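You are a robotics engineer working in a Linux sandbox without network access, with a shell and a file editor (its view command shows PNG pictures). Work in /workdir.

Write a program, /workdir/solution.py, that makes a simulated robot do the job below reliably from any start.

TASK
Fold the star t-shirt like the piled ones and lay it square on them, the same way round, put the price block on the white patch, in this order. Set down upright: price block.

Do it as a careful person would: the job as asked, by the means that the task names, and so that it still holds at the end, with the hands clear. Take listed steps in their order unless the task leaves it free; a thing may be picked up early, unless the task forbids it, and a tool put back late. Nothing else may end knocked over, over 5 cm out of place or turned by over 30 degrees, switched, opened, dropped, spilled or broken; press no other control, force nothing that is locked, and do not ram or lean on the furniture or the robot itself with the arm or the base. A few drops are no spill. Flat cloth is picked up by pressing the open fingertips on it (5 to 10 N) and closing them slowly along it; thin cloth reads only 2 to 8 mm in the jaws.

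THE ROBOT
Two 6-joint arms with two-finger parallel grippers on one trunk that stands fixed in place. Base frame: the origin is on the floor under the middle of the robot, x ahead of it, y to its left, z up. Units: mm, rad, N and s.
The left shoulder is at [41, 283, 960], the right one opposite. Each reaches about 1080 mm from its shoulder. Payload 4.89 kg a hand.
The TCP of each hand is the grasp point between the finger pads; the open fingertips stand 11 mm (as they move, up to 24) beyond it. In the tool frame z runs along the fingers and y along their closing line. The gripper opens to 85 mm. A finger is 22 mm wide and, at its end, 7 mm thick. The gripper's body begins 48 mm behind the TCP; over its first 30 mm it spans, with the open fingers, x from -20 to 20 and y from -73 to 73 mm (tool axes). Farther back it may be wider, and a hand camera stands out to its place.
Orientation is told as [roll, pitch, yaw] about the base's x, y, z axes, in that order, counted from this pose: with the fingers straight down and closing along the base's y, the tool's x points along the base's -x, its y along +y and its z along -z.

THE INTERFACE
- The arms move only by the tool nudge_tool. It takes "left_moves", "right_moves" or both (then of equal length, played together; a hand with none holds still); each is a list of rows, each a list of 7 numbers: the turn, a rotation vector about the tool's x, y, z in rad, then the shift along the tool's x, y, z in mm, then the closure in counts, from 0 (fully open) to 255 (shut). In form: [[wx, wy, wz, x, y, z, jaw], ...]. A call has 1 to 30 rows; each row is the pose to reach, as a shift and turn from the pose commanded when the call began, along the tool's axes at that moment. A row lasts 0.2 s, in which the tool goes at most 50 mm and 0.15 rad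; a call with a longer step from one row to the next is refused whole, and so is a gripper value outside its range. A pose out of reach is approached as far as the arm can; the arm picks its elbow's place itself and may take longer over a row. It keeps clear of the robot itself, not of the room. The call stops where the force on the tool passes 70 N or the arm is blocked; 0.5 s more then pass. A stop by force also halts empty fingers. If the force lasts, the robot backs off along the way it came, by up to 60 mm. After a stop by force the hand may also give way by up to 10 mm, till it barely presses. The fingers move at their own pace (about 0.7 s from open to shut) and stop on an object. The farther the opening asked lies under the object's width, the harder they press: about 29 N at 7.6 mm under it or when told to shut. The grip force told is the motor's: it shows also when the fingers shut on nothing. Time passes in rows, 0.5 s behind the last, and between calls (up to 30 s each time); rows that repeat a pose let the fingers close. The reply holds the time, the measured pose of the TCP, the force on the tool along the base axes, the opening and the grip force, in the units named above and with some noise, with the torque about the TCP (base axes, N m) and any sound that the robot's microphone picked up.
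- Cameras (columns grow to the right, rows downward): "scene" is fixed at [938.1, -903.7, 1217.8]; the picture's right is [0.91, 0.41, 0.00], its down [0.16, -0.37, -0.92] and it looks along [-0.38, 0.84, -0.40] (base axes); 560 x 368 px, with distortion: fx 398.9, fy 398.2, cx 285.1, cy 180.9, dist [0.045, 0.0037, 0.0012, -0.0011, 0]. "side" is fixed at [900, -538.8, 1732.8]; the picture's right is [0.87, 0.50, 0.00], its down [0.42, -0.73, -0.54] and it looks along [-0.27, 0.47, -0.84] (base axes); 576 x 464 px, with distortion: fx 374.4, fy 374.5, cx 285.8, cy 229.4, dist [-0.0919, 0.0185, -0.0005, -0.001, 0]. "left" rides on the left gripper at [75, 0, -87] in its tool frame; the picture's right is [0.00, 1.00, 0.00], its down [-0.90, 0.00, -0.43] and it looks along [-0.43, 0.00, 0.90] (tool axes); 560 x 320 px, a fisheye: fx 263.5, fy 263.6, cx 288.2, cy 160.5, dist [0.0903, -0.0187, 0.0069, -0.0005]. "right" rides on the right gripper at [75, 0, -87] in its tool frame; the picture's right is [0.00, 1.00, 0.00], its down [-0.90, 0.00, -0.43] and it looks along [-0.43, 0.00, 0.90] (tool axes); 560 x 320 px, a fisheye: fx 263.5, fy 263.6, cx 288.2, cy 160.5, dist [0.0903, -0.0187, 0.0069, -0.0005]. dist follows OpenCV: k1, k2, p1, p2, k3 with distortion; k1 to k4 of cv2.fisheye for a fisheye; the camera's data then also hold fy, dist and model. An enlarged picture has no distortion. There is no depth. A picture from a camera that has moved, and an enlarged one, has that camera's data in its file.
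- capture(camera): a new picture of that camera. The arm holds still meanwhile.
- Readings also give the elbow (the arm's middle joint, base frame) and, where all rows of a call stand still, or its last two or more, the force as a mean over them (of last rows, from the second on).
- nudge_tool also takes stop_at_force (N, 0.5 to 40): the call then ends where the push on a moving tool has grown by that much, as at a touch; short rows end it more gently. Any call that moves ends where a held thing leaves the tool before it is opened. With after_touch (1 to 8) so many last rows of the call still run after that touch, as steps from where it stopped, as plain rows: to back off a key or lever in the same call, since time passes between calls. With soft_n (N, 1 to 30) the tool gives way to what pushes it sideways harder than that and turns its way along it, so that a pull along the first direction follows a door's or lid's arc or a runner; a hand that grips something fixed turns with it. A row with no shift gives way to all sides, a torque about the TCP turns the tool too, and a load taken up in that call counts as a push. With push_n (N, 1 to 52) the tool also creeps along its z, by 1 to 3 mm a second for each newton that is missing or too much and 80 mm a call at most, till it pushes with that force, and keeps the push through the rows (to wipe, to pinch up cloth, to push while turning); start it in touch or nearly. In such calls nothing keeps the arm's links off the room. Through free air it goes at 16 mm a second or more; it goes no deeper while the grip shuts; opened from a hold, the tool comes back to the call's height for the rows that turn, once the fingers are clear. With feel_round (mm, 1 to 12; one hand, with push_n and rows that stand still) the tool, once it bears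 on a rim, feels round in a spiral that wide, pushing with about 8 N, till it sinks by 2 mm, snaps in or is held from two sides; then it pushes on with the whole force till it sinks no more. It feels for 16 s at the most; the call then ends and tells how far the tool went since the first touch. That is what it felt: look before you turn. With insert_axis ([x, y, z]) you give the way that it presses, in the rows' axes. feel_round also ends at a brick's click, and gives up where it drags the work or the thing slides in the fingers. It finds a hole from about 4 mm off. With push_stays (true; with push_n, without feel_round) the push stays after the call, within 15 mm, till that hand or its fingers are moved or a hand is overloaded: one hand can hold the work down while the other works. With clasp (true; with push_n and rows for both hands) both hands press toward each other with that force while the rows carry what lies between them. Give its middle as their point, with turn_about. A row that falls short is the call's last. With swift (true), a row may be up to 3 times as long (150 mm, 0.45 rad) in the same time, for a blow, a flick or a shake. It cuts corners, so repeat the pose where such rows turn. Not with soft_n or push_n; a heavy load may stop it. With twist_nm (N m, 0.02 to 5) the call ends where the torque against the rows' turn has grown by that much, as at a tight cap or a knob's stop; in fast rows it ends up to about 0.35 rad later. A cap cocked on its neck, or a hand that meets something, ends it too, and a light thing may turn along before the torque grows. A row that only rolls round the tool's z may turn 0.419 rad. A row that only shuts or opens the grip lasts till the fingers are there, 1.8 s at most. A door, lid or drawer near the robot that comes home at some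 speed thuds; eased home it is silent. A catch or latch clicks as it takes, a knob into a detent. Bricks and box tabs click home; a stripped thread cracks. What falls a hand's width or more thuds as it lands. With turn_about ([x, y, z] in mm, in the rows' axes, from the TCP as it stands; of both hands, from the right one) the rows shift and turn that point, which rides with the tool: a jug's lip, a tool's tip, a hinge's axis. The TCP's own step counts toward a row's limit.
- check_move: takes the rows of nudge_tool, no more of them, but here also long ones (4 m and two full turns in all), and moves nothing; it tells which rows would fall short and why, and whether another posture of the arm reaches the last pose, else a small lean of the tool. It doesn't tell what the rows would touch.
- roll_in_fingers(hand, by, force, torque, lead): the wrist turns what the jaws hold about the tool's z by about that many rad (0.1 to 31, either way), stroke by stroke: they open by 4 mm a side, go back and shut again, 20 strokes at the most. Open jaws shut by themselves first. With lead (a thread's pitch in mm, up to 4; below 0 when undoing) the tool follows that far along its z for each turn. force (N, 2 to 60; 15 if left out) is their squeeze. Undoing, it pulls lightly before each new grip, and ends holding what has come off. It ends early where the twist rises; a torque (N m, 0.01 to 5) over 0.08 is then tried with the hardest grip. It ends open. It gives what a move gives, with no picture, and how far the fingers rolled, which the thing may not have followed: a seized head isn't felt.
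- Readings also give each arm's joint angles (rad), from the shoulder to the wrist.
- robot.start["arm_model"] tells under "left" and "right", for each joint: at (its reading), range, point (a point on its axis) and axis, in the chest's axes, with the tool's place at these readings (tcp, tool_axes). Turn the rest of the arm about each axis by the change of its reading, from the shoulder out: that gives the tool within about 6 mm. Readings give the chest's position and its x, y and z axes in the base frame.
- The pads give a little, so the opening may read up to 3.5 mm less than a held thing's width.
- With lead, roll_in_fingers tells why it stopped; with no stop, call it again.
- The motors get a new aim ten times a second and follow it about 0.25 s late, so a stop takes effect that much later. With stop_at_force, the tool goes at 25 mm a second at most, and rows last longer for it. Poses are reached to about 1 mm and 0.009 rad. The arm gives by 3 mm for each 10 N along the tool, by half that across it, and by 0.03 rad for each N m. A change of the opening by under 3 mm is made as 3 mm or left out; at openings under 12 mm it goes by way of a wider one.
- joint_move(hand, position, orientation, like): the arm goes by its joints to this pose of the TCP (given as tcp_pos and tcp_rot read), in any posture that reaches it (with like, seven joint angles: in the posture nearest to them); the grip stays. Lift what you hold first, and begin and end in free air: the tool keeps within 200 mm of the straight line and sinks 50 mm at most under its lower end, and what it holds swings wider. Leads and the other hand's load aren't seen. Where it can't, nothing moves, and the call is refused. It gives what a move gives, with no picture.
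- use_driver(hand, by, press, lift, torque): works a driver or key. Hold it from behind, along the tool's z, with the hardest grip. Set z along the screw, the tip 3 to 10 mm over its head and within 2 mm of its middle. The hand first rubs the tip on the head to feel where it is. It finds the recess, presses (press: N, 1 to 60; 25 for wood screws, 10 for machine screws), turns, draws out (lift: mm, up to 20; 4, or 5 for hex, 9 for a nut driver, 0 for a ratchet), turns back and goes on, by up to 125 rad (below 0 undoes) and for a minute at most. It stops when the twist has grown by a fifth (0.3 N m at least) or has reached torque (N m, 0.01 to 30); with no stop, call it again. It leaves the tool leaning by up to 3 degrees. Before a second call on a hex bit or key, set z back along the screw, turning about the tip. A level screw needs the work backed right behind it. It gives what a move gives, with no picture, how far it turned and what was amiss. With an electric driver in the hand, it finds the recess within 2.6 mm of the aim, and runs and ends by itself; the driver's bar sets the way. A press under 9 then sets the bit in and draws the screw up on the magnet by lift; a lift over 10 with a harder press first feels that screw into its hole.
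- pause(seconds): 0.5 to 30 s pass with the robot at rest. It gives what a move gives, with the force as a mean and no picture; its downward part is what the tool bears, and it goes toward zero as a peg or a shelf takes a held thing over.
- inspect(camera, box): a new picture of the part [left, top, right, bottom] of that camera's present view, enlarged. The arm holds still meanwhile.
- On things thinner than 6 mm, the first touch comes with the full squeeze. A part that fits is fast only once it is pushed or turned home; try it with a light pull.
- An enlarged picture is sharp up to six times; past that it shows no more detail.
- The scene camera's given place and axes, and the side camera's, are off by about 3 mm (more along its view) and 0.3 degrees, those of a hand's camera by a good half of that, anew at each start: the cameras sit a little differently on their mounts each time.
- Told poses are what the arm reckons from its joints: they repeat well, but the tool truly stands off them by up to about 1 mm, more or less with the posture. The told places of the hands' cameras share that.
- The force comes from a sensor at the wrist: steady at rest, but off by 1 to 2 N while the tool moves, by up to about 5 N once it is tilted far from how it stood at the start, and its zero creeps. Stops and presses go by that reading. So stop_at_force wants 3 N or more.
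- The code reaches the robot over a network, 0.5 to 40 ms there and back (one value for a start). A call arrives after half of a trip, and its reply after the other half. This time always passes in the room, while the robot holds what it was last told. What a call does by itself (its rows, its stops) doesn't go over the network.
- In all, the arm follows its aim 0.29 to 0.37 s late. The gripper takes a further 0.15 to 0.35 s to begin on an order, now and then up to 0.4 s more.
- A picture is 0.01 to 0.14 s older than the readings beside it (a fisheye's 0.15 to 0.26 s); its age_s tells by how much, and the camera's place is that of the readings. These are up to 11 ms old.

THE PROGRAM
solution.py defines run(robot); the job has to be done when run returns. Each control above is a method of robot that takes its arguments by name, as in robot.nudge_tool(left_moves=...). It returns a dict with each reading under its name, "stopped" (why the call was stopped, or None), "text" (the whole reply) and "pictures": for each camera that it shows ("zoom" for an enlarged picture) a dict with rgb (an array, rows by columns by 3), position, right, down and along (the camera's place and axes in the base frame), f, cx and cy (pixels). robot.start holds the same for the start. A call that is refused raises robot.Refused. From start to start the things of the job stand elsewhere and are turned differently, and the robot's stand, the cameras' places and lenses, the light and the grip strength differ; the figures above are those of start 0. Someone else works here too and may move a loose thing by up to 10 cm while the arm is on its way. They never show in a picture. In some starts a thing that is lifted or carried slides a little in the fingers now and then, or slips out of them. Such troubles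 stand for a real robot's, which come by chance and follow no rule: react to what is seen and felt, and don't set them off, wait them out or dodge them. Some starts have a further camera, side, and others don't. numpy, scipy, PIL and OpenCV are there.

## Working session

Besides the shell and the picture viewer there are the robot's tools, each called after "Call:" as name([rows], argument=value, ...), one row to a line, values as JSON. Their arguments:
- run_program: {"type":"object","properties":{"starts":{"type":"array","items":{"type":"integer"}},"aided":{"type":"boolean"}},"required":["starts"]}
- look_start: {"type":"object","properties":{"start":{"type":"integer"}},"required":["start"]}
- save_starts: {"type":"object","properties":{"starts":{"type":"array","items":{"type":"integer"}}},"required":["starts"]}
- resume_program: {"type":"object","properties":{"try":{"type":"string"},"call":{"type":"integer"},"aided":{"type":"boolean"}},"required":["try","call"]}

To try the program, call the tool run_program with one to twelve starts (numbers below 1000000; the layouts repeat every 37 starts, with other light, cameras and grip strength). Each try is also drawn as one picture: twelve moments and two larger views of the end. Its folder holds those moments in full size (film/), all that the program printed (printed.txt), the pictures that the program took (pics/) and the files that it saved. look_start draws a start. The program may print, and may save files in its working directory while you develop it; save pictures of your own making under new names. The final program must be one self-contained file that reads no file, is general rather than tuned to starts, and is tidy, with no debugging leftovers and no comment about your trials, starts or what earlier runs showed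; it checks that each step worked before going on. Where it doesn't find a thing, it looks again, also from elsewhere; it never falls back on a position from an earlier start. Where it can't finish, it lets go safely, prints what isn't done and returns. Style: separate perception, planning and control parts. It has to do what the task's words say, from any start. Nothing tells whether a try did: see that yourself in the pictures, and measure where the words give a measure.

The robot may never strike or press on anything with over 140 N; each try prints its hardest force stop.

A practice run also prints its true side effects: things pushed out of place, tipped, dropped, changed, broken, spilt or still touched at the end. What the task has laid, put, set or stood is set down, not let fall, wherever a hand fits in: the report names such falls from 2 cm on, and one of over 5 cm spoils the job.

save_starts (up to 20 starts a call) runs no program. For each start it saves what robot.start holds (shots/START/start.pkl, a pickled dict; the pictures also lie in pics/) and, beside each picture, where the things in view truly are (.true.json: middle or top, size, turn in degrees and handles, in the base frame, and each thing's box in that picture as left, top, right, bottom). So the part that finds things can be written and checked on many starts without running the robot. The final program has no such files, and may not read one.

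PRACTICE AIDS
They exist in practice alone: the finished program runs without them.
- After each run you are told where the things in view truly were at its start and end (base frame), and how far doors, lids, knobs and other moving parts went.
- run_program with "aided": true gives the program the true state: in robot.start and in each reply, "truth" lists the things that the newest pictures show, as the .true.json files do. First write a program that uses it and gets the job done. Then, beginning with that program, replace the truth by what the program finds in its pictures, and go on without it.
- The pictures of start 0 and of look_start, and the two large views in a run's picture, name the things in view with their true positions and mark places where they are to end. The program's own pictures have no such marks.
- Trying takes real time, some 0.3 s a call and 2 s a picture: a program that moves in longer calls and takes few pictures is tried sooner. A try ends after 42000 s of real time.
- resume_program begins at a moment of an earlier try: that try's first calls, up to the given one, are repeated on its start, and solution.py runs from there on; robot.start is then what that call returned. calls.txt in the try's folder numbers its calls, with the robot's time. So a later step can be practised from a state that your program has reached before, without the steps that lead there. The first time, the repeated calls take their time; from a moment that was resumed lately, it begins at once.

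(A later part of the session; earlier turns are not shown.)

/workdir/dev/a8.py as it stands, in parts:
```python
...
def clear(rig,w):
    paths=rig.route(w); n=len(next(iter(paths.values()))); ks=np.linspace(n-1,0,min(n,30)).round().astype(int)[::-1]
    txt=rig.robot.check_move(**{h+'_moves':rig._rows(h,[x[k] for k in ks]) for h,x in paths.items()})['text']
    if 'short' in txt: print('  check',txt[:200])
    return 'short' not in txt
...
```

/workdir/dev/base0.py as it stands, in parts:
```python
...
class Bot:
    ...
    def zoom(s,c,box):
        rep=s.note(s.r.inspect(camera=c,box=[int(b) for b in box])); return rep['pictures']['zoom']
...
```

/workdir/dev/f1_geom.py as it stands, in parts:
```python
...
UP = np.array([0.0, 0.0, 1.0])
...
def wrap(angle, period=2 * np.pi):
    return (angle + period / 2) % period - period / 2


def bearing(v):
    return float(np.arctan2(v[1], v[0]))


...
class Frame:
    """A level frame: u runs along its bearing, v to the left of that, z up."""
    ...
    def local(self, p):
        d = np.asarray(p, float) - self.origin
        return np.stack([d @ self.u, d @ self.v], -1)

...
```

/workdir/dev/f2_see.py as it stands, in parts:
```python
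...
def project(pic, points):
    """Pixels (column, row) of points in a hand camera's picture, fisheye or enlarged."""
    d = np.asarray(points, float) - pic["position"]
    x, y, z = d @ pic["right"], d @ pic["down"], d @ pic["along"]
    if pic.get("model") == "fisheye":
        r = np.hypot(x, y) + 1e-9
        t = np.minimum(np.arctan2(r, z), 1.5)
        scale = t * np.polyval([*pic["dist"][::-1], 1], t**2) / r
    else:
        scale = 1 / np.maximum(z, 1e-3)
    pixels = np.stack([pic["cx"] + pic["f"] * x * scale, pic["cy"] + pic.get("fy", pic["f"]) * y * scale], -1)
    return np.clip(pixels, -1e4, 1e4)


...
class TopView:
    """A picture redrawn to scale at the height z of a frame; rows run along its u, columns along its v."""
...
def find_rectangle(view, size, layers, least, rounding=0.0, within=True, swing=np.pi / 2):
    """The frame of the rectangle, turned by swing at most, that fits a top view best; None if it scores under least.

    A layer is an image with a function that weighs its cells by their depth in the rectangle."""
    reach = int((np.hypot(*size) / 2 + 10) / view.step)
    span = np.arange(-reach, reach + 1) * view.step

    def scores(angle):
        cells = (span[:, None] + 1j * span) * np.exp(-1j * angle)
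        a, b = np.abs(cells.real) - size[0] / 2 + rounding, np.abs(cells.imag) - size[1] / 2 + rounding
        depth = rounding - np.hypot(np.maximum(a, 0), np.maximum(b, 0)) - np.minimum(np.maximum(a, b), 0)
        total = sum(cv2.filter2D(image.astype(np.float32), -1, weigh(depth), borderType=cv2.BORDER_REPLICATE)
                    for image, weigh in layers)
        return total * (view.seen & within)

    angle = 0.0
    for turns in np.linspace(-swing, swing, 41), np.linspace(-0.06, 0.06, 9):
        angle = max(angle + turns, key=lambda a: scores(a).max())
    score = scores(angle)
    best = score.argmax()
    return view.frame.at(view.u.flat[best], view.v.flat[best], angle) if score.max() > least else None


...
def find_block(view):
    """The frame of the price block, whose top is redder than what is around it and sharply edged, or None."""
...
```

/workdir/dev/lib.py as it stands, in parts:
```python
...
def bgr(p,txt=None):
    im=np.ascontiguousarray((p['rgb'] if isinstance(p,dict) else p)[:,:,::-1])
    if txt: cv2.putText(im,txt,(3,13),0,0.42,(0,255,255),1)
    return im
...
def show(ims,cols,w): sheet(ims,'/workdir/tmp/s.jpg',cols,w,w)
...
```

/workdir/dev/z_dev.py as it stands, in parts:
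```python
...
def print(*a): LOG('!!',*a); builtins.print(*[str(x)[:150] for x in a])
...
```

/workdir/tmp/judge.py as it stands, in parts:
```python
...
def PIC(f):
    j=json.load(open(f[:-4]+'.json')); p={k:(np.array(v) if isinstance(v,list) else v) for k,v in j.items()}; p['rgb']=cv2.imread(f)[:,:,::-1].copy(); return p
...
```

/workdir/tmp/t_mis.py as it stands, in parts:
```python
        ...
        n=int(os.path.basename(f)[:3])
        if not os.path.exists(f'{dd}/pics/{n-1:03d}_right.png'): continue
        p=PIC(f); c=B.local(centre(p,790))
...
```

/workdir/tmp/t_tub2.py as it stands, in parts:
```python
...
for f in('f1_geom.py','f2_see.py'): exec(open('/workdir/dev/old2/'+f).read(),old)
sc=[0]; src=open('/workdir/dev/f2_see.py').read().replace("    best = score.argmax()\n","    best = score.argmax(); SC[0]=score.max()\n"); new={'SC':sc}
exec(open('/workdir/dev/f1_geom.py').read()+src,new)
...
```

View /workdir/tmp/s.jpg

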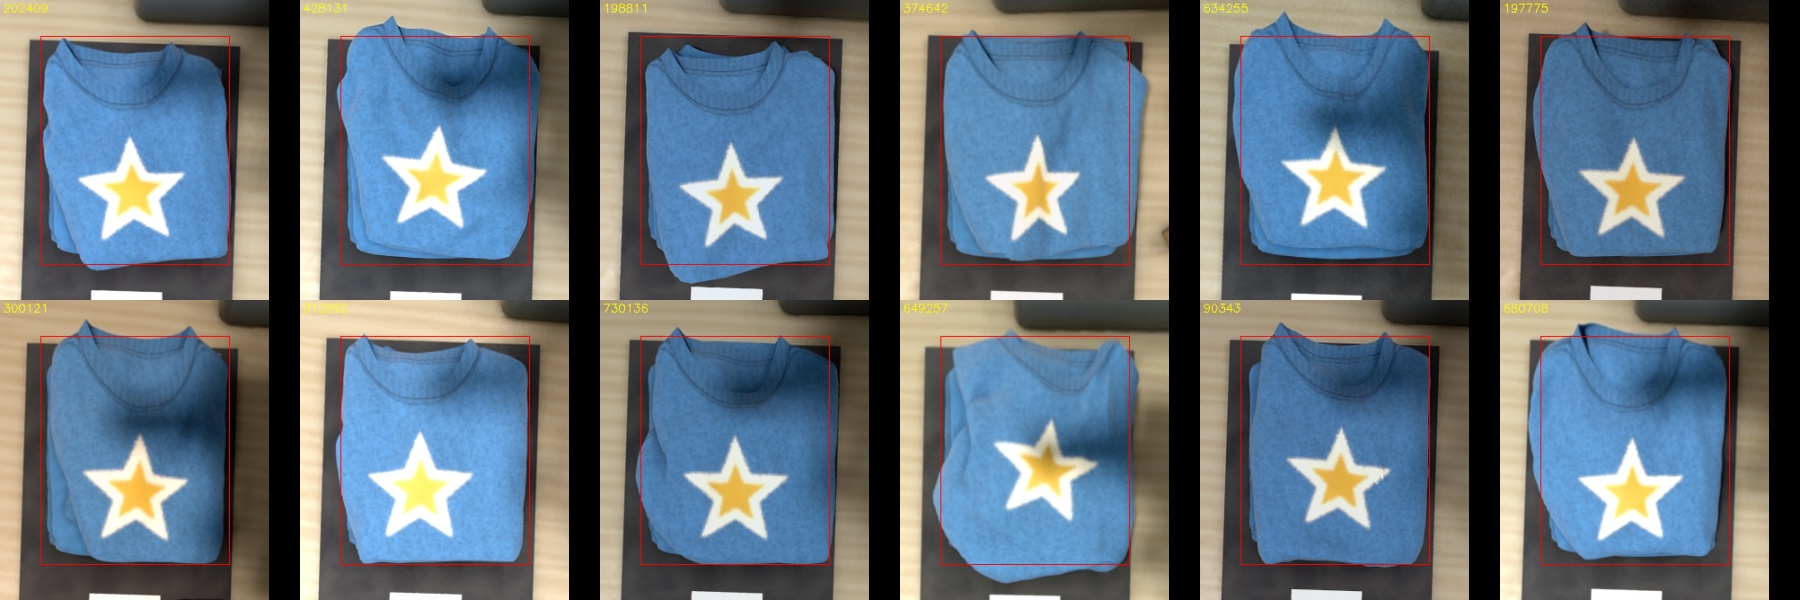

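```bash
cd /workdir; cat tmp/judge.py; for s in 680708 649257 312892 90343 428131; do echo == $s; cat runs/037_start$s/printed.txt; done; ls runs/037_start680708/pics | tail -30
```

```text
"""top views of the finished piles of clean runs, in the frame of the pile as seen before the lay"""
import sys; sys.path.insert(0,'/workdir/dev')
from lib import *
def PIC(f):
    j=json.load(open(f[:-4]+'.json')); p={k:(np.array(v) if isinstance(v,list) else v) for k,v in j.items()}; p['rgb']=cv2.imread(f)[:,:,::-1].copy(); return p
if __name__=='__main__':
    ims=[]
    for f in sorted(glob.glob(f'/workdir/runs/{sys.argv[1]}_start{sys.argv[2]}/pics/*zoom.png'))[int(sys.argv[3]):int(sys.argv[4])]:
        im=cv2.imread(f); k=min(300/im.shape[1],220/im.shape[0]); im=cv2.resize(im,None,fx=k,fy=k,interpolation=cv2.INTER_AREA); cv2.putText(im,os.path.basename(f)[:3],(3,13),0,0.5,(0,255,255),1); ims.append(im)
    show(ims,6,300)
== 680708
The price block: it is no longer where it was seen.
The price block: it is no longer where it was seen.
The price block: it is no longer where it was seen.
The price block: it is no longer where it was seen.
The price block: it is no longer where it was seen.
The price block: it is no longer where it was seen.
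Not done: placing the price block, as the price block does not come to stand in its place.
== 649257
The shirt is taken up anew: the cloth is out of reach.
The shirt is taken up anew: the fingers get no hold of the shirt.
The shirt is taken up anew: the star is not to be seen.
The shirt is taken up anew: the shirt does not lie flat.
The shirt is taken up anew: it lies 36 mm off the pile.
The shirt is taken up anew: the shirt does not lie flat.
The shirt is taken up anew: it does not hang by the right corners.
The shirt is taken up anew: the shirt does not lie flat.
The shirt is taken up anew: the star is not to be seen.
The shirt is taken up anew: the shirt does not lie flat.
Not done: folding the shirt, as it did not come out right.
Not done: placing the price block, which comes after the shirt.
== 312892
The shirt is taken up anew: it does not hang by the right corners.
The shirt is taken up anew: it does not hang by the right corners.
The price block: it is no longer where it was seen.
== 90343
The shirt is taken up anew: it does not hang by the right corners.
The shirt is taken up anew: the fingers get no hold of the shirt.
The shirt is taken up anew: the fingers get no hold of the shirt.
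The shirt is taken up anew: the star is not to be seen.
== 428131
The shirt is taken up anew: it does not hang by the right corners.
The shirt is taken up anew: it does not hang by the right corners.
191_zoom.json
191_zoom.png
193_right.json
193_right.png
194_zoom.json
194_zoom.png
199_right.json
199_right.png
200_zoom.json
200_zoom.png
203_right.json
203_right.png
204_zoom.json
204_zoom.png
209_right.json
209_right.png
210_zoom.json
210_zoom.png
212_right.json
212_right.png
213_zoom.json
213_zoom.png
219_right.json
219_right.png
220_zoom.json
220_zoom.png
222_right.json
222_right.png
223_zoom.json
223_zoom.png
```

```bash
cd /workdir; python3 tmp/judge.py 037 680708 -13 1000; cat dev/lib.py | head -60
```

```text
import pickle,glob,os,sys,json
import numpy as np,cv2
sys.path.insert(0,'/workdir/dev')
for f in('f1_geom.py','f2_see.py','f3_plan.py'): exec(open('/workdir/dev/'+f).read())
from sheet import sheet
def unpack(x):
    if isinstance(x,dict):
        if set(x)=={'origin','angle'}: return Frame(x['origin'],x['angle'])
        return {k:(cv2.imdecode(np.frombuffer(v,np.uint8),1) if k=='rgb' else unpack(v)) for k,v in x.items()}
    if isinstance(x,list): return [unpack(v) for v in x]
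    return x
def LD(f): return unpack(pickle.load(open(f,'rb')))
def G(run,tag): return sorted(glob.glob(f'/workdir/runs/{run}/d/*_{tag}.pkl'),key=lambda f:(f.split('/')[3][:3],int(f.split('start')[1].split('/')[0].split('_')[0]),f))
def name(f): return f.split('/')[3].replace('_start','/')+' '+os.path.basename(f)[:-4]
def bgr(p,txt=None):
    im=np.ascontiguousarray((p['rgb'] if isinstance(p,dict) else p)[:,:,::-1])
    if txt: cv2.putText(im,txt,(3,13),0,0.42,(0,255,255),1)
    return im
def rectify(pic,T,ur,vr,z,res=1.5):
    U,V=np.meshgrid(np.arange(ur[1],ur[0],-res),np.arange(vr[1],vr[0],-res),indexing='ij')
    q=project(pic,T.origin+U[...,None]*T.u+V[...,None]*T.v+UP*z).astype(np.float32)
    return cv2.remap(pic['rgb'],q[...,0],q[...,1],cv2.INTER_LINEAR)
def show(ims,cols,w): sheet(ims,'/workdir/tmp/s.jpg',cols,w,w)
def view_of(d):
    m=np.array([-20,20]); return TopView(d['pic'],d['frame'],d['ur']+m,d['vr']+m,d['z'],d['step'])
def truth(i):
    th={}
    for f in glob.glob(f'/workdir/shots/{i%37}/pics/*.true.json'):
        for t in json.load(open(f))['things']: th[t['name']]=t
    return th
def tile(f,w,gamma=1.0):
    d=LD(f)
    if 'frame' in d:
        m=np.array([-20,20]); ur,vr=d['ur']+m,d['vr']+m
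        im=rectify(d['pic'],d['frame'],ur,vr,d['z'],max(vr[1]-vr[0],(ur[1]-ur[0])/1.0)/w)
    else:
        im=(d['pic'] if 'pic' in d else d['pics'][-1])['rgb']; k=min(w/im.shape[1],0.88*w/im.shape[0]); im=cv2.resize(im,None,fx=k,fy=k,interpolation=cv2.INTER_AREA)
    return bgr(im,name(f)[4:])
```

View /workdir/tmp/s.jpg

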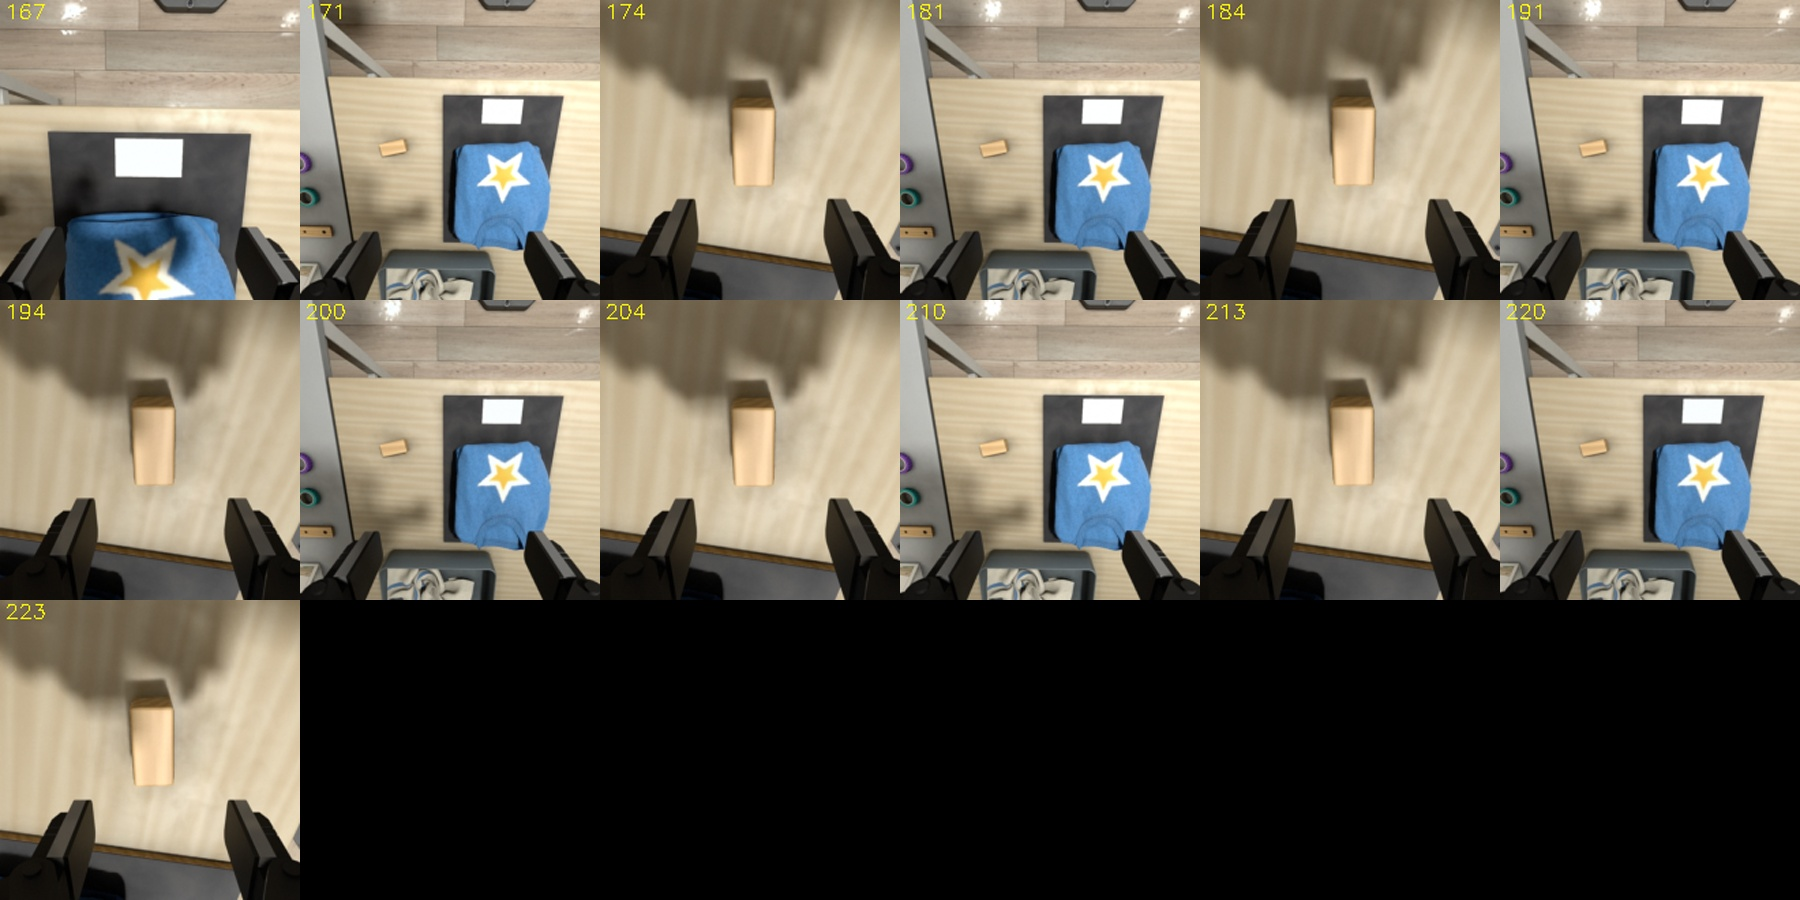

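```bash
cd /workdir; cat > tmp/t_blk.py <<'E'
import sys; sys.path.insert(0,'/workdir/tmp')
from judge import *
import lib
src=open('/workdir/dev/f2_see.py').read()
exec(src.replace("    best = score.argmax()\n","    best = score.argmax(); SC.append(score.max())\n"),lib.__dict__); lib.SC=[]
ims=[]
for dd in sorted(glob.glob('/workdir/runs/03[57]_*')):
    s=int(dd.split('start')[-1])
    for f in sorted(glob.glob(dd+'/pics/*zoom.png')):
        n=int(os.path.basename(f)[:3])
        if not os.path.exists(f'{dd}/pics/{n-1:03d}_right.png'): continue
        w=PIC(f'{dd}/pics/{n-1:03d}_right.png')
        # tool frame from camera
        y=w['right']; z=0.43*-w['down']+0.9*w['along']; z/=np.linalg.norm(z); x=np.cross(y,z)
        if z[2]>-0.999: continue
        tcp=w['position']-75*x+87*z
        if tcp[2]>930: continue
        p=PIC(f); B=Frame(tcp-117*UP,bearing(y))
        v=TopView(p,B,(-60,60),(-60,60),30); lib.SC.clear(); r=lib.find_block(v)
        print(s,n,tcp.round(),round(lib.SC[0],2),None if r is None else (B.local(r.origin).round(1),round(np.degrees(wrap(r.angle-B.angle,np.pi)),1)))
        ims.append(bgr(cv2.resize(v.rgb,None,fx=2.5,fy=2.5),f'{s} {lib.SC[0]:.2f}'))
show(ims,9,200)
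E
python3 tmp/t_blk.py
```

```text
123595 198 [ 727. -490.  857.] 1.77 (array([3. , 4.5]), np.float64(1.7))
24223 177 [ 765. -473.  855.] 1.86 (array([0., 3.]), np.float64(-0.9))
348146 174 [ 774. -360.  855.] 1.68 (array([ 1.5, -1.5]), np.float64(0.9))
435810 574 [ 777. -446.  857.] 1.89 (array([0., 0.]), np.float64(-1.7))
496593 175 [ 693. -414.  854.] 1.72 (array([-1.5,  0. ]), np.float64(2.6))
666118 174 [ 720. -344.  854.] 1.71 (array([-4.5,  6. ]), np.float64(2.6))
697015 176 [ 588. -536.  856.] 1.67 (array([1.5, 3. ]), np.float64(1.9))
841060 319 [ 767. -361.  855.] 1.89 (array([-3., -0.]), np.float64(-2.8))
855031 175 [ 754. -341.  855.] 1.85 (array([1.5, 6. ]), np.float64(0.9))
958279 174 [ 694. -413.  857.] 1.88 (array([-3.,  3.]), np.float64(0.9))
982076 220 [ 757. -474.  856.] 1.84 (array([0., 0.]), np.float64(1.7))
197775 176 [ 633. -416.  857.] 1.69 (array([1.5, 6. ]), np.float64(-2.8))
198811 174 [ 630. -421.  857.] 1.64 (array([-1.5, -0. ]), np.float64(-1.9))
202409 175 [ 782. -363.  854.] 1.85 (array([0., 0.]), np.float64(0.9))
300121 133 [ 838. -472.  851.] 1.83 (array([-4.5,  1.5]), np.float64(1.7))
300121 232 [ 765. -369.  866.] 1.94 (array([-1.5, -0. ]), np.float64(0.9))
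312892 294 [ 747. -486.  857.] 1.44 (array([-4.5, 13.5]), np.float64(2.8))
312892 303 [ 747. -487.  857.] 1.54 (array([-3. , -1.5]), np.float64(-1.7))
374642 174 [ 693. -299.  856.] 1.75 (array([ 3., -3.]), np.float64(1.7))
428131 280 [ 784. -494.  858.] 1.89 (array([-1.5,  3. ]), np.float64(0.9))
634255 131 [ 831. -506.  855.] 1.79 (array([-3. ,  4.5]), np.float64(1.7))
634255 229 [ 747. -402.  865.] 1.96 (array([-1.5,  3. ]), np.float64(0.9))
680708 174 [ 777. -359.  853.] 1.86 (array([-0. ,  7.5]), np.float64(0.0))
680708 184 [ 777. -359.  853.] 1.85 (array([-0. ,  7.5]), np.float64(0.9))
680708 194 [ 777. -359.  853.] 1.85 (array([0. , 7.5]), np.float64(0.9))
680708 204 [ 777. -359.  853.] 1.84 (array([0. , 7.5]), np.float64(0.9))
680708 213 [ 777. -359.  853.] 1.86 (array([-0. ,  7.5]), np.float64(1.7))
680708 223 [ 777. -358.  853.] 1.8 (array([-0.,  9.]), np.float64(2.6))
730136 204 [ 725. -496.  858.] 1.84 (array([-1.5,  3. ]), np.float64(-1.7))
90343 336 [ 790. -471.  855.] 1.78 (array([-1.5,  6. ]), np.float64(-1.7))
```

```bash
cd /workdir; python3 tmp/judge.py 037 649257 0 24; sed -n 1,175p runs/037_start649257/calls.txt | cut -c1-150 | tail -85
```

```text
91 134.5 s nudge_tool
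92 134.5 s check_move
93 137.8 s nudge_tool
94 137.8 s check_move
95 140.5 s nudge_tool
96 140.6 s capture
97 140.6 s inspect
98 140.7 s check_move
99 143.4 s nudge_tool
100 144.7 s nudge_tool
101 152.8 s nudge_tool
102 154.5 s nudge_tool
103 158.2 s nudge_tool
104 162.9 s nudge_tool
105 163.0 s capture
106 165.5 s nudge_tool
107 165.5 s capture
108 167.6 s nudge_tool
109 167.6 s capture
110 170.1 s nudge_tool
111 172.6 s nudge_tool
112 174.3 s nudge_tool
113 176.3 s nudge_tool
114 178.1 s nudge_tool
115 181.8 s nudge_tool
116 181.8 s capture
117 184.3 s nudge_tool
118 184.4 s capture
119 186.4 s nudge_tool
120 186.5 s capture
121 188.9 s nudge_tool
122 191.8 s nudge_tool
123 195.3 s nudge_tool
124 198.9 s nudge_tool
125 198.9 s check_move
126 202.0 s nudge_tool
127 202.1 s check_move
128 205.0 s nudge_tool
129 205.0 s capture
130 205.1 s inspect
131 205.2 s check_move
132 207.7 s nudge_tool
133 208.9 s nudge_tool
134 216.4 s nudge_tool
135 218.2 s nudge_tool
136 224.1 s nudge_tool
137 227.4 s nudge_tool
138 227.5 s check_move
139 230.6 s nudge_tool
140 230.6 s check_move
141 234.7 s nudge_tool
142 234.7 s capture
143 234.8 s inspect
144 234.9 s check_move
145 236.8 s nudge_tool
146 236.8 s capture
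147 236.8 s inspect
148 236.9 s check_move
149 239.4 s nudge_tool
150 239.4 s capture
151 239.5 s inspect
152 239.6 s check_move
153 241.4 s nudge_tool
154 241.5 s capture
155 241.5 s inspect
156 241.6 s check_move
157 244.1 s nudge_tool
158 245.4 s nudge_tool
159 248.9 s nudge_tool
160 250.6 s nudge_tool
161 254.3 s nudge_tool
162 259.0 s nudge_tool
163 259.1 s capture
164 261.6 s nudge_tool
165 261.6 s capture
166 263.6 s nudge_tool
167 263.7 s capture
168 265.9 s nudge_tool
169 268.6 s nudge_tool
170 270.3 s nudge_tool
171 272.3 s nudge_tool
172 274.2 s nudge_tool
173 277.9 s nudge_tool
174 277.9 s capture
175 280.4 s nudge_tool
```

View /workdir/tmp/s.jpg

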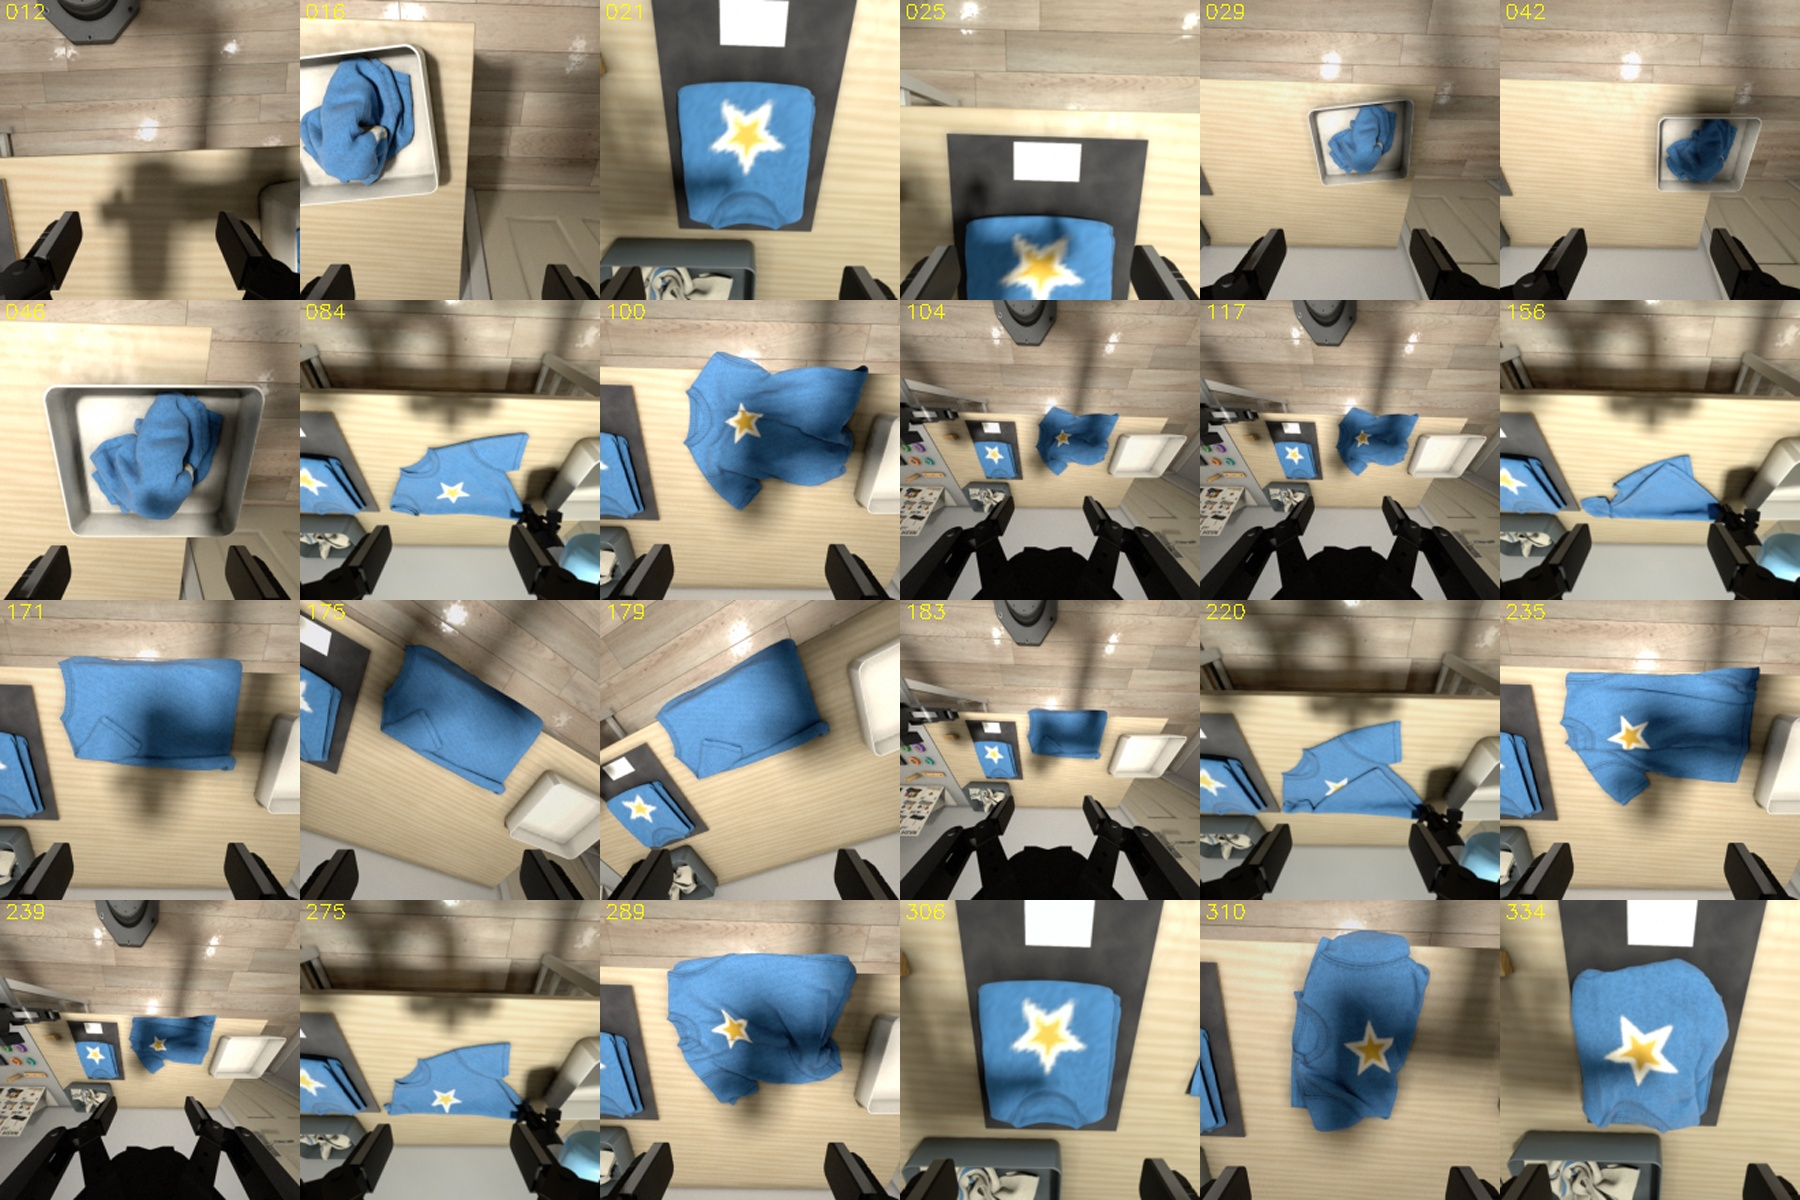

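```bash
cd /workdir; cat dev/fake2.py; cat dev/z_dev.py; cat dev/build.sh; ls runs | awk -F_start '{split($2,a,"_"); l=a[1]%37; if(l==18) print}'
```

```text
"""kinematic stub for the final structure"""
import sys,os,json,glob,numpy as np
_a=sys.argv; sys.argv=sys.argv[:1]
src=open('/workdir/dev/fake.py').read(); exec(src[:src.index('def hook(s)')].replace("exec(open('/workdir/dev/p1_geom.py').read())","exec(open('/workdir/dev/f1_geom.py').read())"))
def truth(i):
    th={}
    for f in glob.glob(f'/workdir/shots/{i%37}/pics/*.true.json'):
        for t in json.load(open(f))['things']: th[t['name']]=t
    return th
class Robot(Fake):
    def check_move(s,left_moves=None,right_moves=None):
        f=lambda m:m and [x for a,b in zip([[0]*7]+m[:-1],m) for x in((np.array(a)+b)/2,b)]
        return Fake.check_move(s,f(left_moves),f(right_moves))
    def nudge_tool(s,left_moves=None,right_moves=None,**o):
        k={'push_n':1} if 'push_n' in o else {}
        stop=None
        if o.get('stop_at_force')==4 and s.ns['_STAGE'][0] in('slide_board','survey'):
            h='right' if right_moves else 'left'; m=right_moves or left_moves; p,R=s.pose[h]; g=85*(1-m[0][6]/255); dz=p[2]+R[2,2]*s.ns['tip_reach'](g)-11*abs(R[2,0])-740
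            s.pose[h]=(p-[0,0,dz],R); m[:]=[[0]*6+m[0][6:]]; stop='touch'
        r=Fake.nudge_tool(s,left_moves,right_moves,**k); s.st['right_wrist_force']=r['right_wrist_force']=[0,0,5 if k else 0]
        if s.ns['_STAGE'][0]=='place_block' and r['right_finger_gap']<5: s.st['right_finger_gap']=r['right_finger_gap']=26
        if s.ns['_STAGE'][0]=='take_corners' and r['left_finger_gap']<5: s.st['left_finger_gap']=r['left_finger_gap']=2.5
        r['text']=''; r['stopped']=stop; return r
for i in map(int,_a[1:]):
    d=f'/workdir/tmp/fake/{os.environ.get("STAR","x")}_start{i}'; os.makedirs(d,exist_ok=True); os.chdir(d)
    ns={}; exec(compile(open('/workdir/solution.py').read(),'solution.py','exec'),ns)
    ns['SAVE']=lambda *a,**k:None; ns['print']=ns['LOG']
    F=ns['Frame']; th=truth(i); pa=th['white patch']; B=F(pa['top'],np.radians(pa['yaw']+90)); A=np.pi/4 if abs(B.angle)>0.5 else 0
    T=F([*pa['top'][:2],740],A).at(-60,0); J=ns['_J']
    tub=th.get('white tub') or dict(centre=th['blue star t-shirt']['centre'],yaw=np.degrees(A)-90+(i*17%50-25)); home=F([*tub['centre'][:2],740],A+wrap(np.radians(tub['yaw']+90)-A,np.pi))
    cnt={}
    def n(k): cnt[k]=cnt.get(k,0)+1; return cnt[k]
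    ns['find_board']=lambda pics:(F(B.origin-[0,0,4],B.angle),35)
    ns['Rig'].feel_height0=ns['Rig'].feel_height; ns['Rig'].feel_height=lambda r,h,p:(r.feel_height0(h,p),740.)[1]
    ns['find_edge']=lambda v:T.at(0,300) if n('e')==1 else T.at(200,865,-np.pi/2)
    P=F(B.point(169,-5,40),B.angle); SH=[0]; ns['find_pile']=lambda v:(P.at(0,SH[0]),np.array([220,184]),P.at(117,SH[0]))
    _bp=ns['board_push']
    def bp(a,b,g): d=b.local(g.origin)[1]; SH[0]+=d; r=_bp(a,b,g); ns['LOG']('tilts push',round(d),round(float(np.arccos(-r[1][1][2,2])),2),r[0][0],r[1][2]); return r
    ns['board_push']=bp
    ns['find_tub']=lambda v:[home,J[0].site.tub_aside(ns['needed_shift'](J[0].arms['left'],J[0].site)) if J[0].site.tub_home else 0][n('t') in(2,3)]
    ns['find_patch']=lambda v:B.at(0,SH[0])
    b=th['price block']; blk=F([*b['centre'][:2],740],A+wrap(np.radians(b['yaw']+90)-A,np.pi))
    BL=[blk]; ns['find_block']=lambda v:BL[0] if BL[0] is blk else B.at(0,SH[0]+BL[0]); _mb=ns['Job'].move_block
    def mb(j,b,spot): _mb(j,b,spot); BL[0]=B.local(spot.origin)[1]-SH[0]
    ns['Job'].move_block=mb
    ns['misfit']=lambda v,s:5.0 if n('m')>int(os.environ.get('REDO',0)) else 40.
    ns['lowest_tip']=lambda pics,top,fl,sl:top-[0,0,270 if (n('h')-1)//2%2==0 else 440]+[10,10,0]
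    def star(v,about): return v.frame.under(J[0].site.table.point(150,165),about-v.frame.angle) if ns['_STAGE'][0] in('double_up','lay_flat') else G[0].at(224,0)
    G=[None]; _h=ns['half_lay']
    _d=ns['Job'].double_up
    def du(j,sh): f=_d(j,sh); G[0]=T.under(f.origin,f.angle-T.angle).at(0,-8); ns['LOG']('tilts fold',T.local(f.origin).round(),round(f.angle-T.angle+np.pi/2,2)); return f
    ns['Job'].double_up=du; ns['find_star']=star
    class Sil:
        def __init__(s,v,within=True): s.view=v; s.area=25000 if n('s')==1 else 0
        def middle(s): return J[0].site.tub.origin
        def fit(s,shape,about):
            l,r=J[0].rig.tip('left'),ENDS[0]; phi=bearing(l-r)-np.pi/2-T.angle
            return T.under((l+r)/2,phi).at(-180,-135,np.radians(-139)),(1.0 if n('f')%2 else 0.5)
        def rim_in(s,f):
            lo=-435 if ns['_STAGE'][0]=='double_up' else -224; t=np.linspace(0,1,120)
            return np.vstack([np.c_[lo*t,t*0+158],np.c_[lo*t,t*0-140],np.c_[t*0+lo,-140+298*t],np.c_[t*0-5,-140+298*t]])
    ns['star_share']=lambda s:float(os.environ.get('STAR',1)); ns['Silhouette']=Sil; ENDS=[None]; _l=ns['Rig'].let_go
    def lg(r,hs,gap): ENDS[0]=r.tip('right'); return _l(r,hs,gap)
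    ns['Rig'].let_go=lg
    import time; t0=time.time(); r=Robot(i,ns); ns.pop('EXPERIMENT',0); ns['PASSES']=1+int(os.environ.get('REDO',0)); ns['run'](r)
    log=open('log.txt').read().split('\n')
    print(i,'t',r.st['t'],'cpu',round(time.time()-t0),'bad',len(r.bad),r.bad[:3],[l[6:] for l in log if l.startswith('tilts')],[l for l in log if 'Not done' in l or 'anew' in l or l.startswith('The')],'\n'.join(log[-6:]) if any('Traceback' in l for l in log) else '',flush=True)


# ---- development hooks ----
import time, pickle, os, traceback, builtins
_log=open('log.txt','w',buffering=1); _T0=time.time(); _N=[0]; _J=[None]
def LOG(*a): _log.write(' '.join(str(np.round(x,1).tolist() if isinstance(x,np.ndarray) else round(float(x),2) if isinstance(x,float) else x) for x in a)+'\n')
def print(*a): LOG('!!',*a); builtins.print(*[str(x)[:150] for x in a])
def START(): return int(os.getcwd().split('start')[-1].split('_')[0])
def SAVE(tag,**kw):
    os.makedirs('d',exist_ok=True); _N[0]+=1
    def pack(x):
        if isinstance(x,dict): return {k:(cv2.imencode('.png',v)[1].tobytes() if k=='rgb' else pack(v)) for k,v in x.items()}
        if isinstance(x,(list,tuple)): return [pack(v) for v in x]
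        if isinstance(x,Frame): return {'origin':x.origin,'angle':x.angle}
        return x
    pickle.dump(pack(kw),open(f'd/{_N[0]:03d}_{tag}.pkl','wb'))
def STAR(rig): return next((t for t in rig.state.get('truth') or [] if 'star' in t['name']),None)
def _wrap(owner,name,after=None,before=None):
    f=owner[name] if isinstance(owner,dict) else getattr(owner,name)
    def g(*a,**k):
        if before: before(*a,**k)
        r=f(*a,**k)
        if after:
            try: after(r,*a,**k)
            except Exception: LOG('hook',name,traceback.format_exc()[-200:])
        return r
    owner.__setitem__(name,g) if isinstance(owner,dict) else setattr(owner,name,g)
def _trace(s,rig,control,**k):
    if control=='nudge_tool':
        hs=[h for h in HANDS if h+'_moves' in k]
        LOG(f"   t={s['t']} r={time.time()-_T0:.0f} n={len(k[hs[0]+'_moves'])}",*[f"{h[0]}:{np.round(s[h+'_tcp_pos']).astype(int).tolist()} F{s[h+'_wrist_force']} gap {s[h+'_finger_gap']}" for h in hs],(s['stopped'] or '')[:90],s['text'][max(0,s['text'].find('short')-100):][:250] if 'short' in s.get('text','') else '')
    if control=='check_move' and 'short' in s['text']: LOG('   check',s['text'][:160])
    if control=='inspect': rig.ZOOM=s['pictures']['zoom']
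    if control=='capture': rig.WHOLE=s['pictures'][k['camera']]; rig.TRUTH=s.get('truth')
_wrap(Rig,'_call',_trace)
_STAGE=['']
def _stage(n):
    def b(job,*a,**k): _STAGE[0]=n; _J[0]=job; LOG('==',n)
    _wrap(Job,n,before=b)
for _n in 'survey make_room slide_board put_down return_tub pick_up take_corners lay_askew lay_flat double_up lay_on_pile smooth place_block withdraw'.split(): _stage(_n)
def _looked(view,job,hand,frame,ur,vr,z=0.0,step=1.5,swing=0.0):
    rig=job.rig; T=job.site.table; SAVE(_STAGE[0],pic=rig.ZOOM,frame=frame,ur=ur,vr=vr,z=z,step=step,truth=rig.TRUTH,T=T)
    t=STAR(rig)
    if t and _STAGE[0] in('lay_flat','double_up','lay_on_pile'): LOG('   truth',np.round(T.local(np.array(t['own_corners']+[t['neck']]))).astype(int).tolist(),t['lies_open'],'top',t['top_z']-740)
_wrap(Job,'look',_looked)
def _fr(F): return None if F is None else (np.round(F.origin).astype(int).tolist(),round(float(np.degrees(F.angle)),1))
def _sought(r,job,what,*a): LOG('seek',what,_fr(r) if isinstance(r,Frame) else [_fr(x) if isinstance(x,Frame) else np.round(x).tolist() if np.size(x)<3 else '' for x in r] if isinstance(r,tuple) else r if isinstance(r,float) else '')
_wrap(Job,'seek',_sought)
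_wrap(Rig,'feel_height',lambda r,*a:LOG('height',r))
_G=globals()
_wrap(_G,'find_board',lambda r,pics:(SAVE('board',pics=pics),LOG('board',r and (_fr(r[0]),round(r[1])))))
def _tip(r,pics,top,floor,slant):
    if len(pics)==3 or r is None:
        rig=_J[0].rig; t=STAR(rig); SAVE('hang',pics=pics,top=top,truth=t,tip=r)
        if r is None: return LOG('TIP none')
        if t: oc=np.array(t['own_corners']); i=int(np.linalg.norm(oc-r,axis=1).argmin()); LOG('TIP',i,r-oc[i],round(dist(top,r)),(top[2]-oc[:,2]))
        else: LOG('TIP ?',round(dist(top,r)))
_wrap(_G,'lowest_tip',_tip)
_wrap(Silhouette,'fit',lambda r,*a:LOG('fit',float(r[1]),_fr(r[0])))
_wrap(_G,'waist_pinches',lambda r,T,S,rim:LOG('flat hem',rim[np.abs(rim[:,1])<60,0].min(),[S.local(p.point) for p in r.values()]))
_wrap(_G,'find_doubled',lambda r,rim:LOG('half waist',r and np.array(r),'top',rim[np.abs(rim[:,1])<100,0].max(),'end',rim[np.abs(rim[:,1]+112)<11,0].max(),'b',rim[:,1].min(),rim[:,1].max()))
_wrap(_G,'star_share',lambda r,s:LOG('flat star',float(r)))
_wrap(Rig,'pinch',lambda r,rig,ps:LOG('pinch',r,{h:round(float(p.tilt),2) for h,p in ps.items()}))
_wrap(Rig,'first_clear',lambda r,rig,c:LOG('tilts',{h:round(float(np.arccos(-w[-1][1][2,2])),2) for h,w in r.items()}))
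def _misfit(r,view,site):
    rig=_J[0].rig; P=site.pile; S=find_star(view,P.angle); rim=Silhouette(view).rim_in(P); t=STAR(rig)
    LOG('PILED',float(r),'star',S and site.pile_shirt.local(S.point(-161,0))+[161,0],S and float(np.degrees(S.angle-P.angle)),'rim',rim.min(0),rim.max(0))
    if t:
        LOG('PILED truth',np.round(P.local(np.array(t['corners']))).astype(int).tolist(),t.get('size'),'top',t['top_z']-P.origin[2],'neck',P.local(t['neck']),'own',np.round(P.local(np.array(t['own_corners']))).astype(int).tolist(),'pile',[(np.round(P.local(x['centre'])).tolist(),round(x['yaw']+90-np.degrees(P.angle))) for x in rig.state['truth'] if 'folded' in x['name']])
    SAVE('piled',pic=rig.ZOOM,frame=P,ur=(-140,140),vr=(-140,140),z=25,step=1.5,truth=t,T=site.table)
    box=[P.point(a,b,c) for a in(-125,125) for b in(-105,105) for c in(-45,45)]
    SNAP('end',box)
    if SIDES:
        for tag,d in(('near',0),('right',1.35)):
            rot=tool_frame(P.angle+d,0.75); cam=P.point(0,0,160)-330*heading(P.angle+d)
            try: rig.move({'right':[(cam-rot@CAMERA_IN_TOOL,rot,85)]},rest=1); SAVE(tag,pic=rig.enlarge('right',box))
            except Trouble as e: LOG('side view',e)
SIDES=False
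_wrap(_G,'misfit',_misfit)
def SNAP(tag,pts,cam='scene'):
    robot=_J[0].rig.robot; v=robot.capture(camera=cam)['pictures'][cam]; px=project(v,pts); size=np.array(v['rgb'].shape[1::-1])
    low=np.clip(px.min(0)-10,0,size-30); high=np.clip(px.max(0)+10,low+30,size)
    SAVE(tag,pic=robot.inspect(camera=cam,box=[int(x) for x in(*low,*high)])['pictures']['zoom'])
_run=run
def run(robot):
    try:
        if 'EXPERIMENT' in _G: EXPERIMENT()
        _run(robot)
    except Exception: print(traceback.format_exc()[-140:]); LOG(traceback.format_exc())
#!/bin/bash
cd /workdir/dev; cat "$@" > ../solution.py; python3 -m py_compile ../solution.py && echo built
023_start3459
025_start3496
026_start3533
037_start649257
```

```bash
cd /workdir; python3 tmp/judge.py 037 649257 24 60; cat dev/fake.py | head -80
```

```text
"""kinematic stub: runs solution.py without cloth, to catch code errors and unreachable rows"""
import sys,os,pickle,numpy as np,json,glob
from scipy.spatial.transform import Rotation
FD=np.diag([-1.,1,-1])
class Refused(Exception): pass
exec(open('/workdir/dev/p1_geom.py').read()); exec(open('/workdir/dev/clear.py').read())
RAD=np.array([16,21,19,3,57,49,25,44,88.])
def clearance(kin,pose):
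    S=[]
    for h in kin:
        q=kin[h].solve(*pose[h])
        if q is None: return 999
        S.append(arm_spheres(*kin[h].forward(q)))
    r=RAD[S[0][1]]; return (np.linalg.norm(S[0][0][:,None]-S[1][0][None],axis=2)-r[:,None]-r[None]).min()
class Fake:
    Refused=Refused
    def __init__(s,i,ns):
        s.start=pickle.load(open(f'/workdir/shots/{i%37}/start.pkl','rb')); s.st={k:v for k,v in s.start.items() if k not in('pictures','arm_model')}
        s.ns=ns; s.st['stopped']=None
        s.kin={h:ns['Kinematics'](s.start['arm_model'][h],np.array(s.start['chest position'])) for h in('left','right')}
        s.pose={h:(np.array(s.st[h+'_tcp_pos'],float),Rotation.from_euler('xyz',s.st[h+'_tcp_rot']).as_matrix()@FD) for h in s.kin}
        s.bad=[]; s.hook=None
    def low(s,moves):
        n=max(len(m) for m in moves.values() if m); out=[]
        for k in range(n):
            out.append(clearance(s.kin,{h:(p+R@np.array(moves[h][k][3:6]),R@Rotation.from_rotvec(moves[h][k][:3]).as_matrix()) if moves[h] else (p,R) for h,(p,R) in s.pose.items()}))
        return min(out)
    def check_move(s,left_moves=None,right_moves=None):
        c=s.low({'left':left_moves,'right':right_moves}); return {'text':'every row is in reach' if c>10 else f'short {c:.0f}'}
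    def nudge_tool(s,left_moves=None,right_moves=None,swift=False,**o):
        c=s.low({'left':left_moves,'right':right_moves})
        if c<15: s.bad.append((round(s.st['t'],1),'near',round(c)))
        for h,m in(('left',left_moves),('right',right_moves)):
            if m is None: continue
            assert 1<=len(m)<=30
            p0,R0=s.pose[h]; pp,Rp=p0,R0
            if 'stop_at_force' in o: m=m[:max(1,len(m)//2)]
            for r in m:
                p=p0+R0@np.array(r[3:6]); R=R0@Rotation.from_rotvec(r[:3]).as_matrix()
                rv=Rotation.from_matrix(Rp.T@R).as_rotvec(); a=np.linalg.norm(rv); k=3 if swift else 1
                roll=np.linalg.norm(rv[:2])<1e-3 and np.linalg.norm(p-pp)<1e-3
                assert np.linalg.norm(p-pp)<=50*k+1e-6 and a<=(0.419 if roll else 0.15*k)+1e-6,(h,np.linalg.norm(p-pp),a)
                if s.kin[h].solve(p,R) is None: s.bad.append((round(s.st['t'],1),h,p.round().tolist()))
                pp,Rp=p,R
            s.pose[h]=(p,R); s.st[h+'_tcp_pos']=p.tolist(); s.st[h+'_tcp_rot']=Rotation.from_matrix(R@FD).as_euler('xyz').tolist()
            s.st[h+'_finger_gap']=max(4.0,85*(1-r[6]/255)); n=len(m)
        s.st['t']=round(s.st['t']+0.2*n+0.5,1); return dict(s.st)
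    def pic(s,camera):
        p=dict(s.start['pictures'].get(camera) or s.start['pictures']['scene'])
        if camera in s.pose:
            q,R=s.pose[camera]; p.update(position=q+R@[75,0,-87],right=R@[0,1,0],down=R@[-.9,0,-.43],along=R@[-.43,0,.9])
        return p
    def capture(s,camera):
        if s.hook: s.st['truth']=s.hook(s)
        return dict(s.st,pictures={camera:s.pic(camera)})
    def inspect(s,camera,box): return dict(s.st,pictures={'zoom':s.pic(camera)})
    def pause(s,seconds): s.st['t']+=seconds; return dict(s.st)
def hook(s):
    th,T=s.ns['setup'](None); E=s.ns['EDGE']; s.n=getattr(s,'n',0)
    held=[h for h in s.pose if s.st[h+'_finger_gap']<5]
    hi=[h for h in held if s.pose[h][0][2]>1150]
    neck=T.point(E+400,325,741); cs=[T.point(a,325+b,750).tolist() for a in(E-26,E+200) for b in(-95,95)]
    if len(hi)==1:
        p=s.pose[hi[0]][0]; L=p[2]-740-180 if p[2]<1250 else 450
        oc=[p-[0,30,L-50],p-[0,-30,L-60],p-[10,10,L-20],p-[0,0,L]]
    elif held==['right']: p=s.pose['right'][0]; oc=[p,p,at_h(p+[269,340,0]),at_h(p)]
    else: oc=[T.point(E,325+159,741),T.point(E,325-159,741),T.point(E+295,547,741),T.point(E+295,103,741)]
    return [dict(name='star',own_corners=[list(x) for x in oc],neck=list(neck),lies_open=1,top_z=750.,corners=cs)]
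def at_h(p): return np.array([p[0],p[1],741])
if __name__=='__main__':
    for i in map(int,sys.argv[1:]):
        d=f'/workdir/tmp/fake/x_start{i}'; os.makedirs(d,exist_ok=True); os.chdir(d)
        ns={}; exec(compile(open('/workdir/solution.py').read(),'solution.py','exec'),ns)
        ns['SAVE']=lambda *a,**k:None
        exec(open('/workdir/dev/fake_sil.py').read(),ns)
        r=Fake(i,ns); r.hook=hook; ns['run'](r)
        log=open('log.txt').read()
        print(i,'t',r.st['t'],'bad',len(r.bad),r.bad[:3],log[log.index('File')-20:][-400:] if 'File' in log else '')
```

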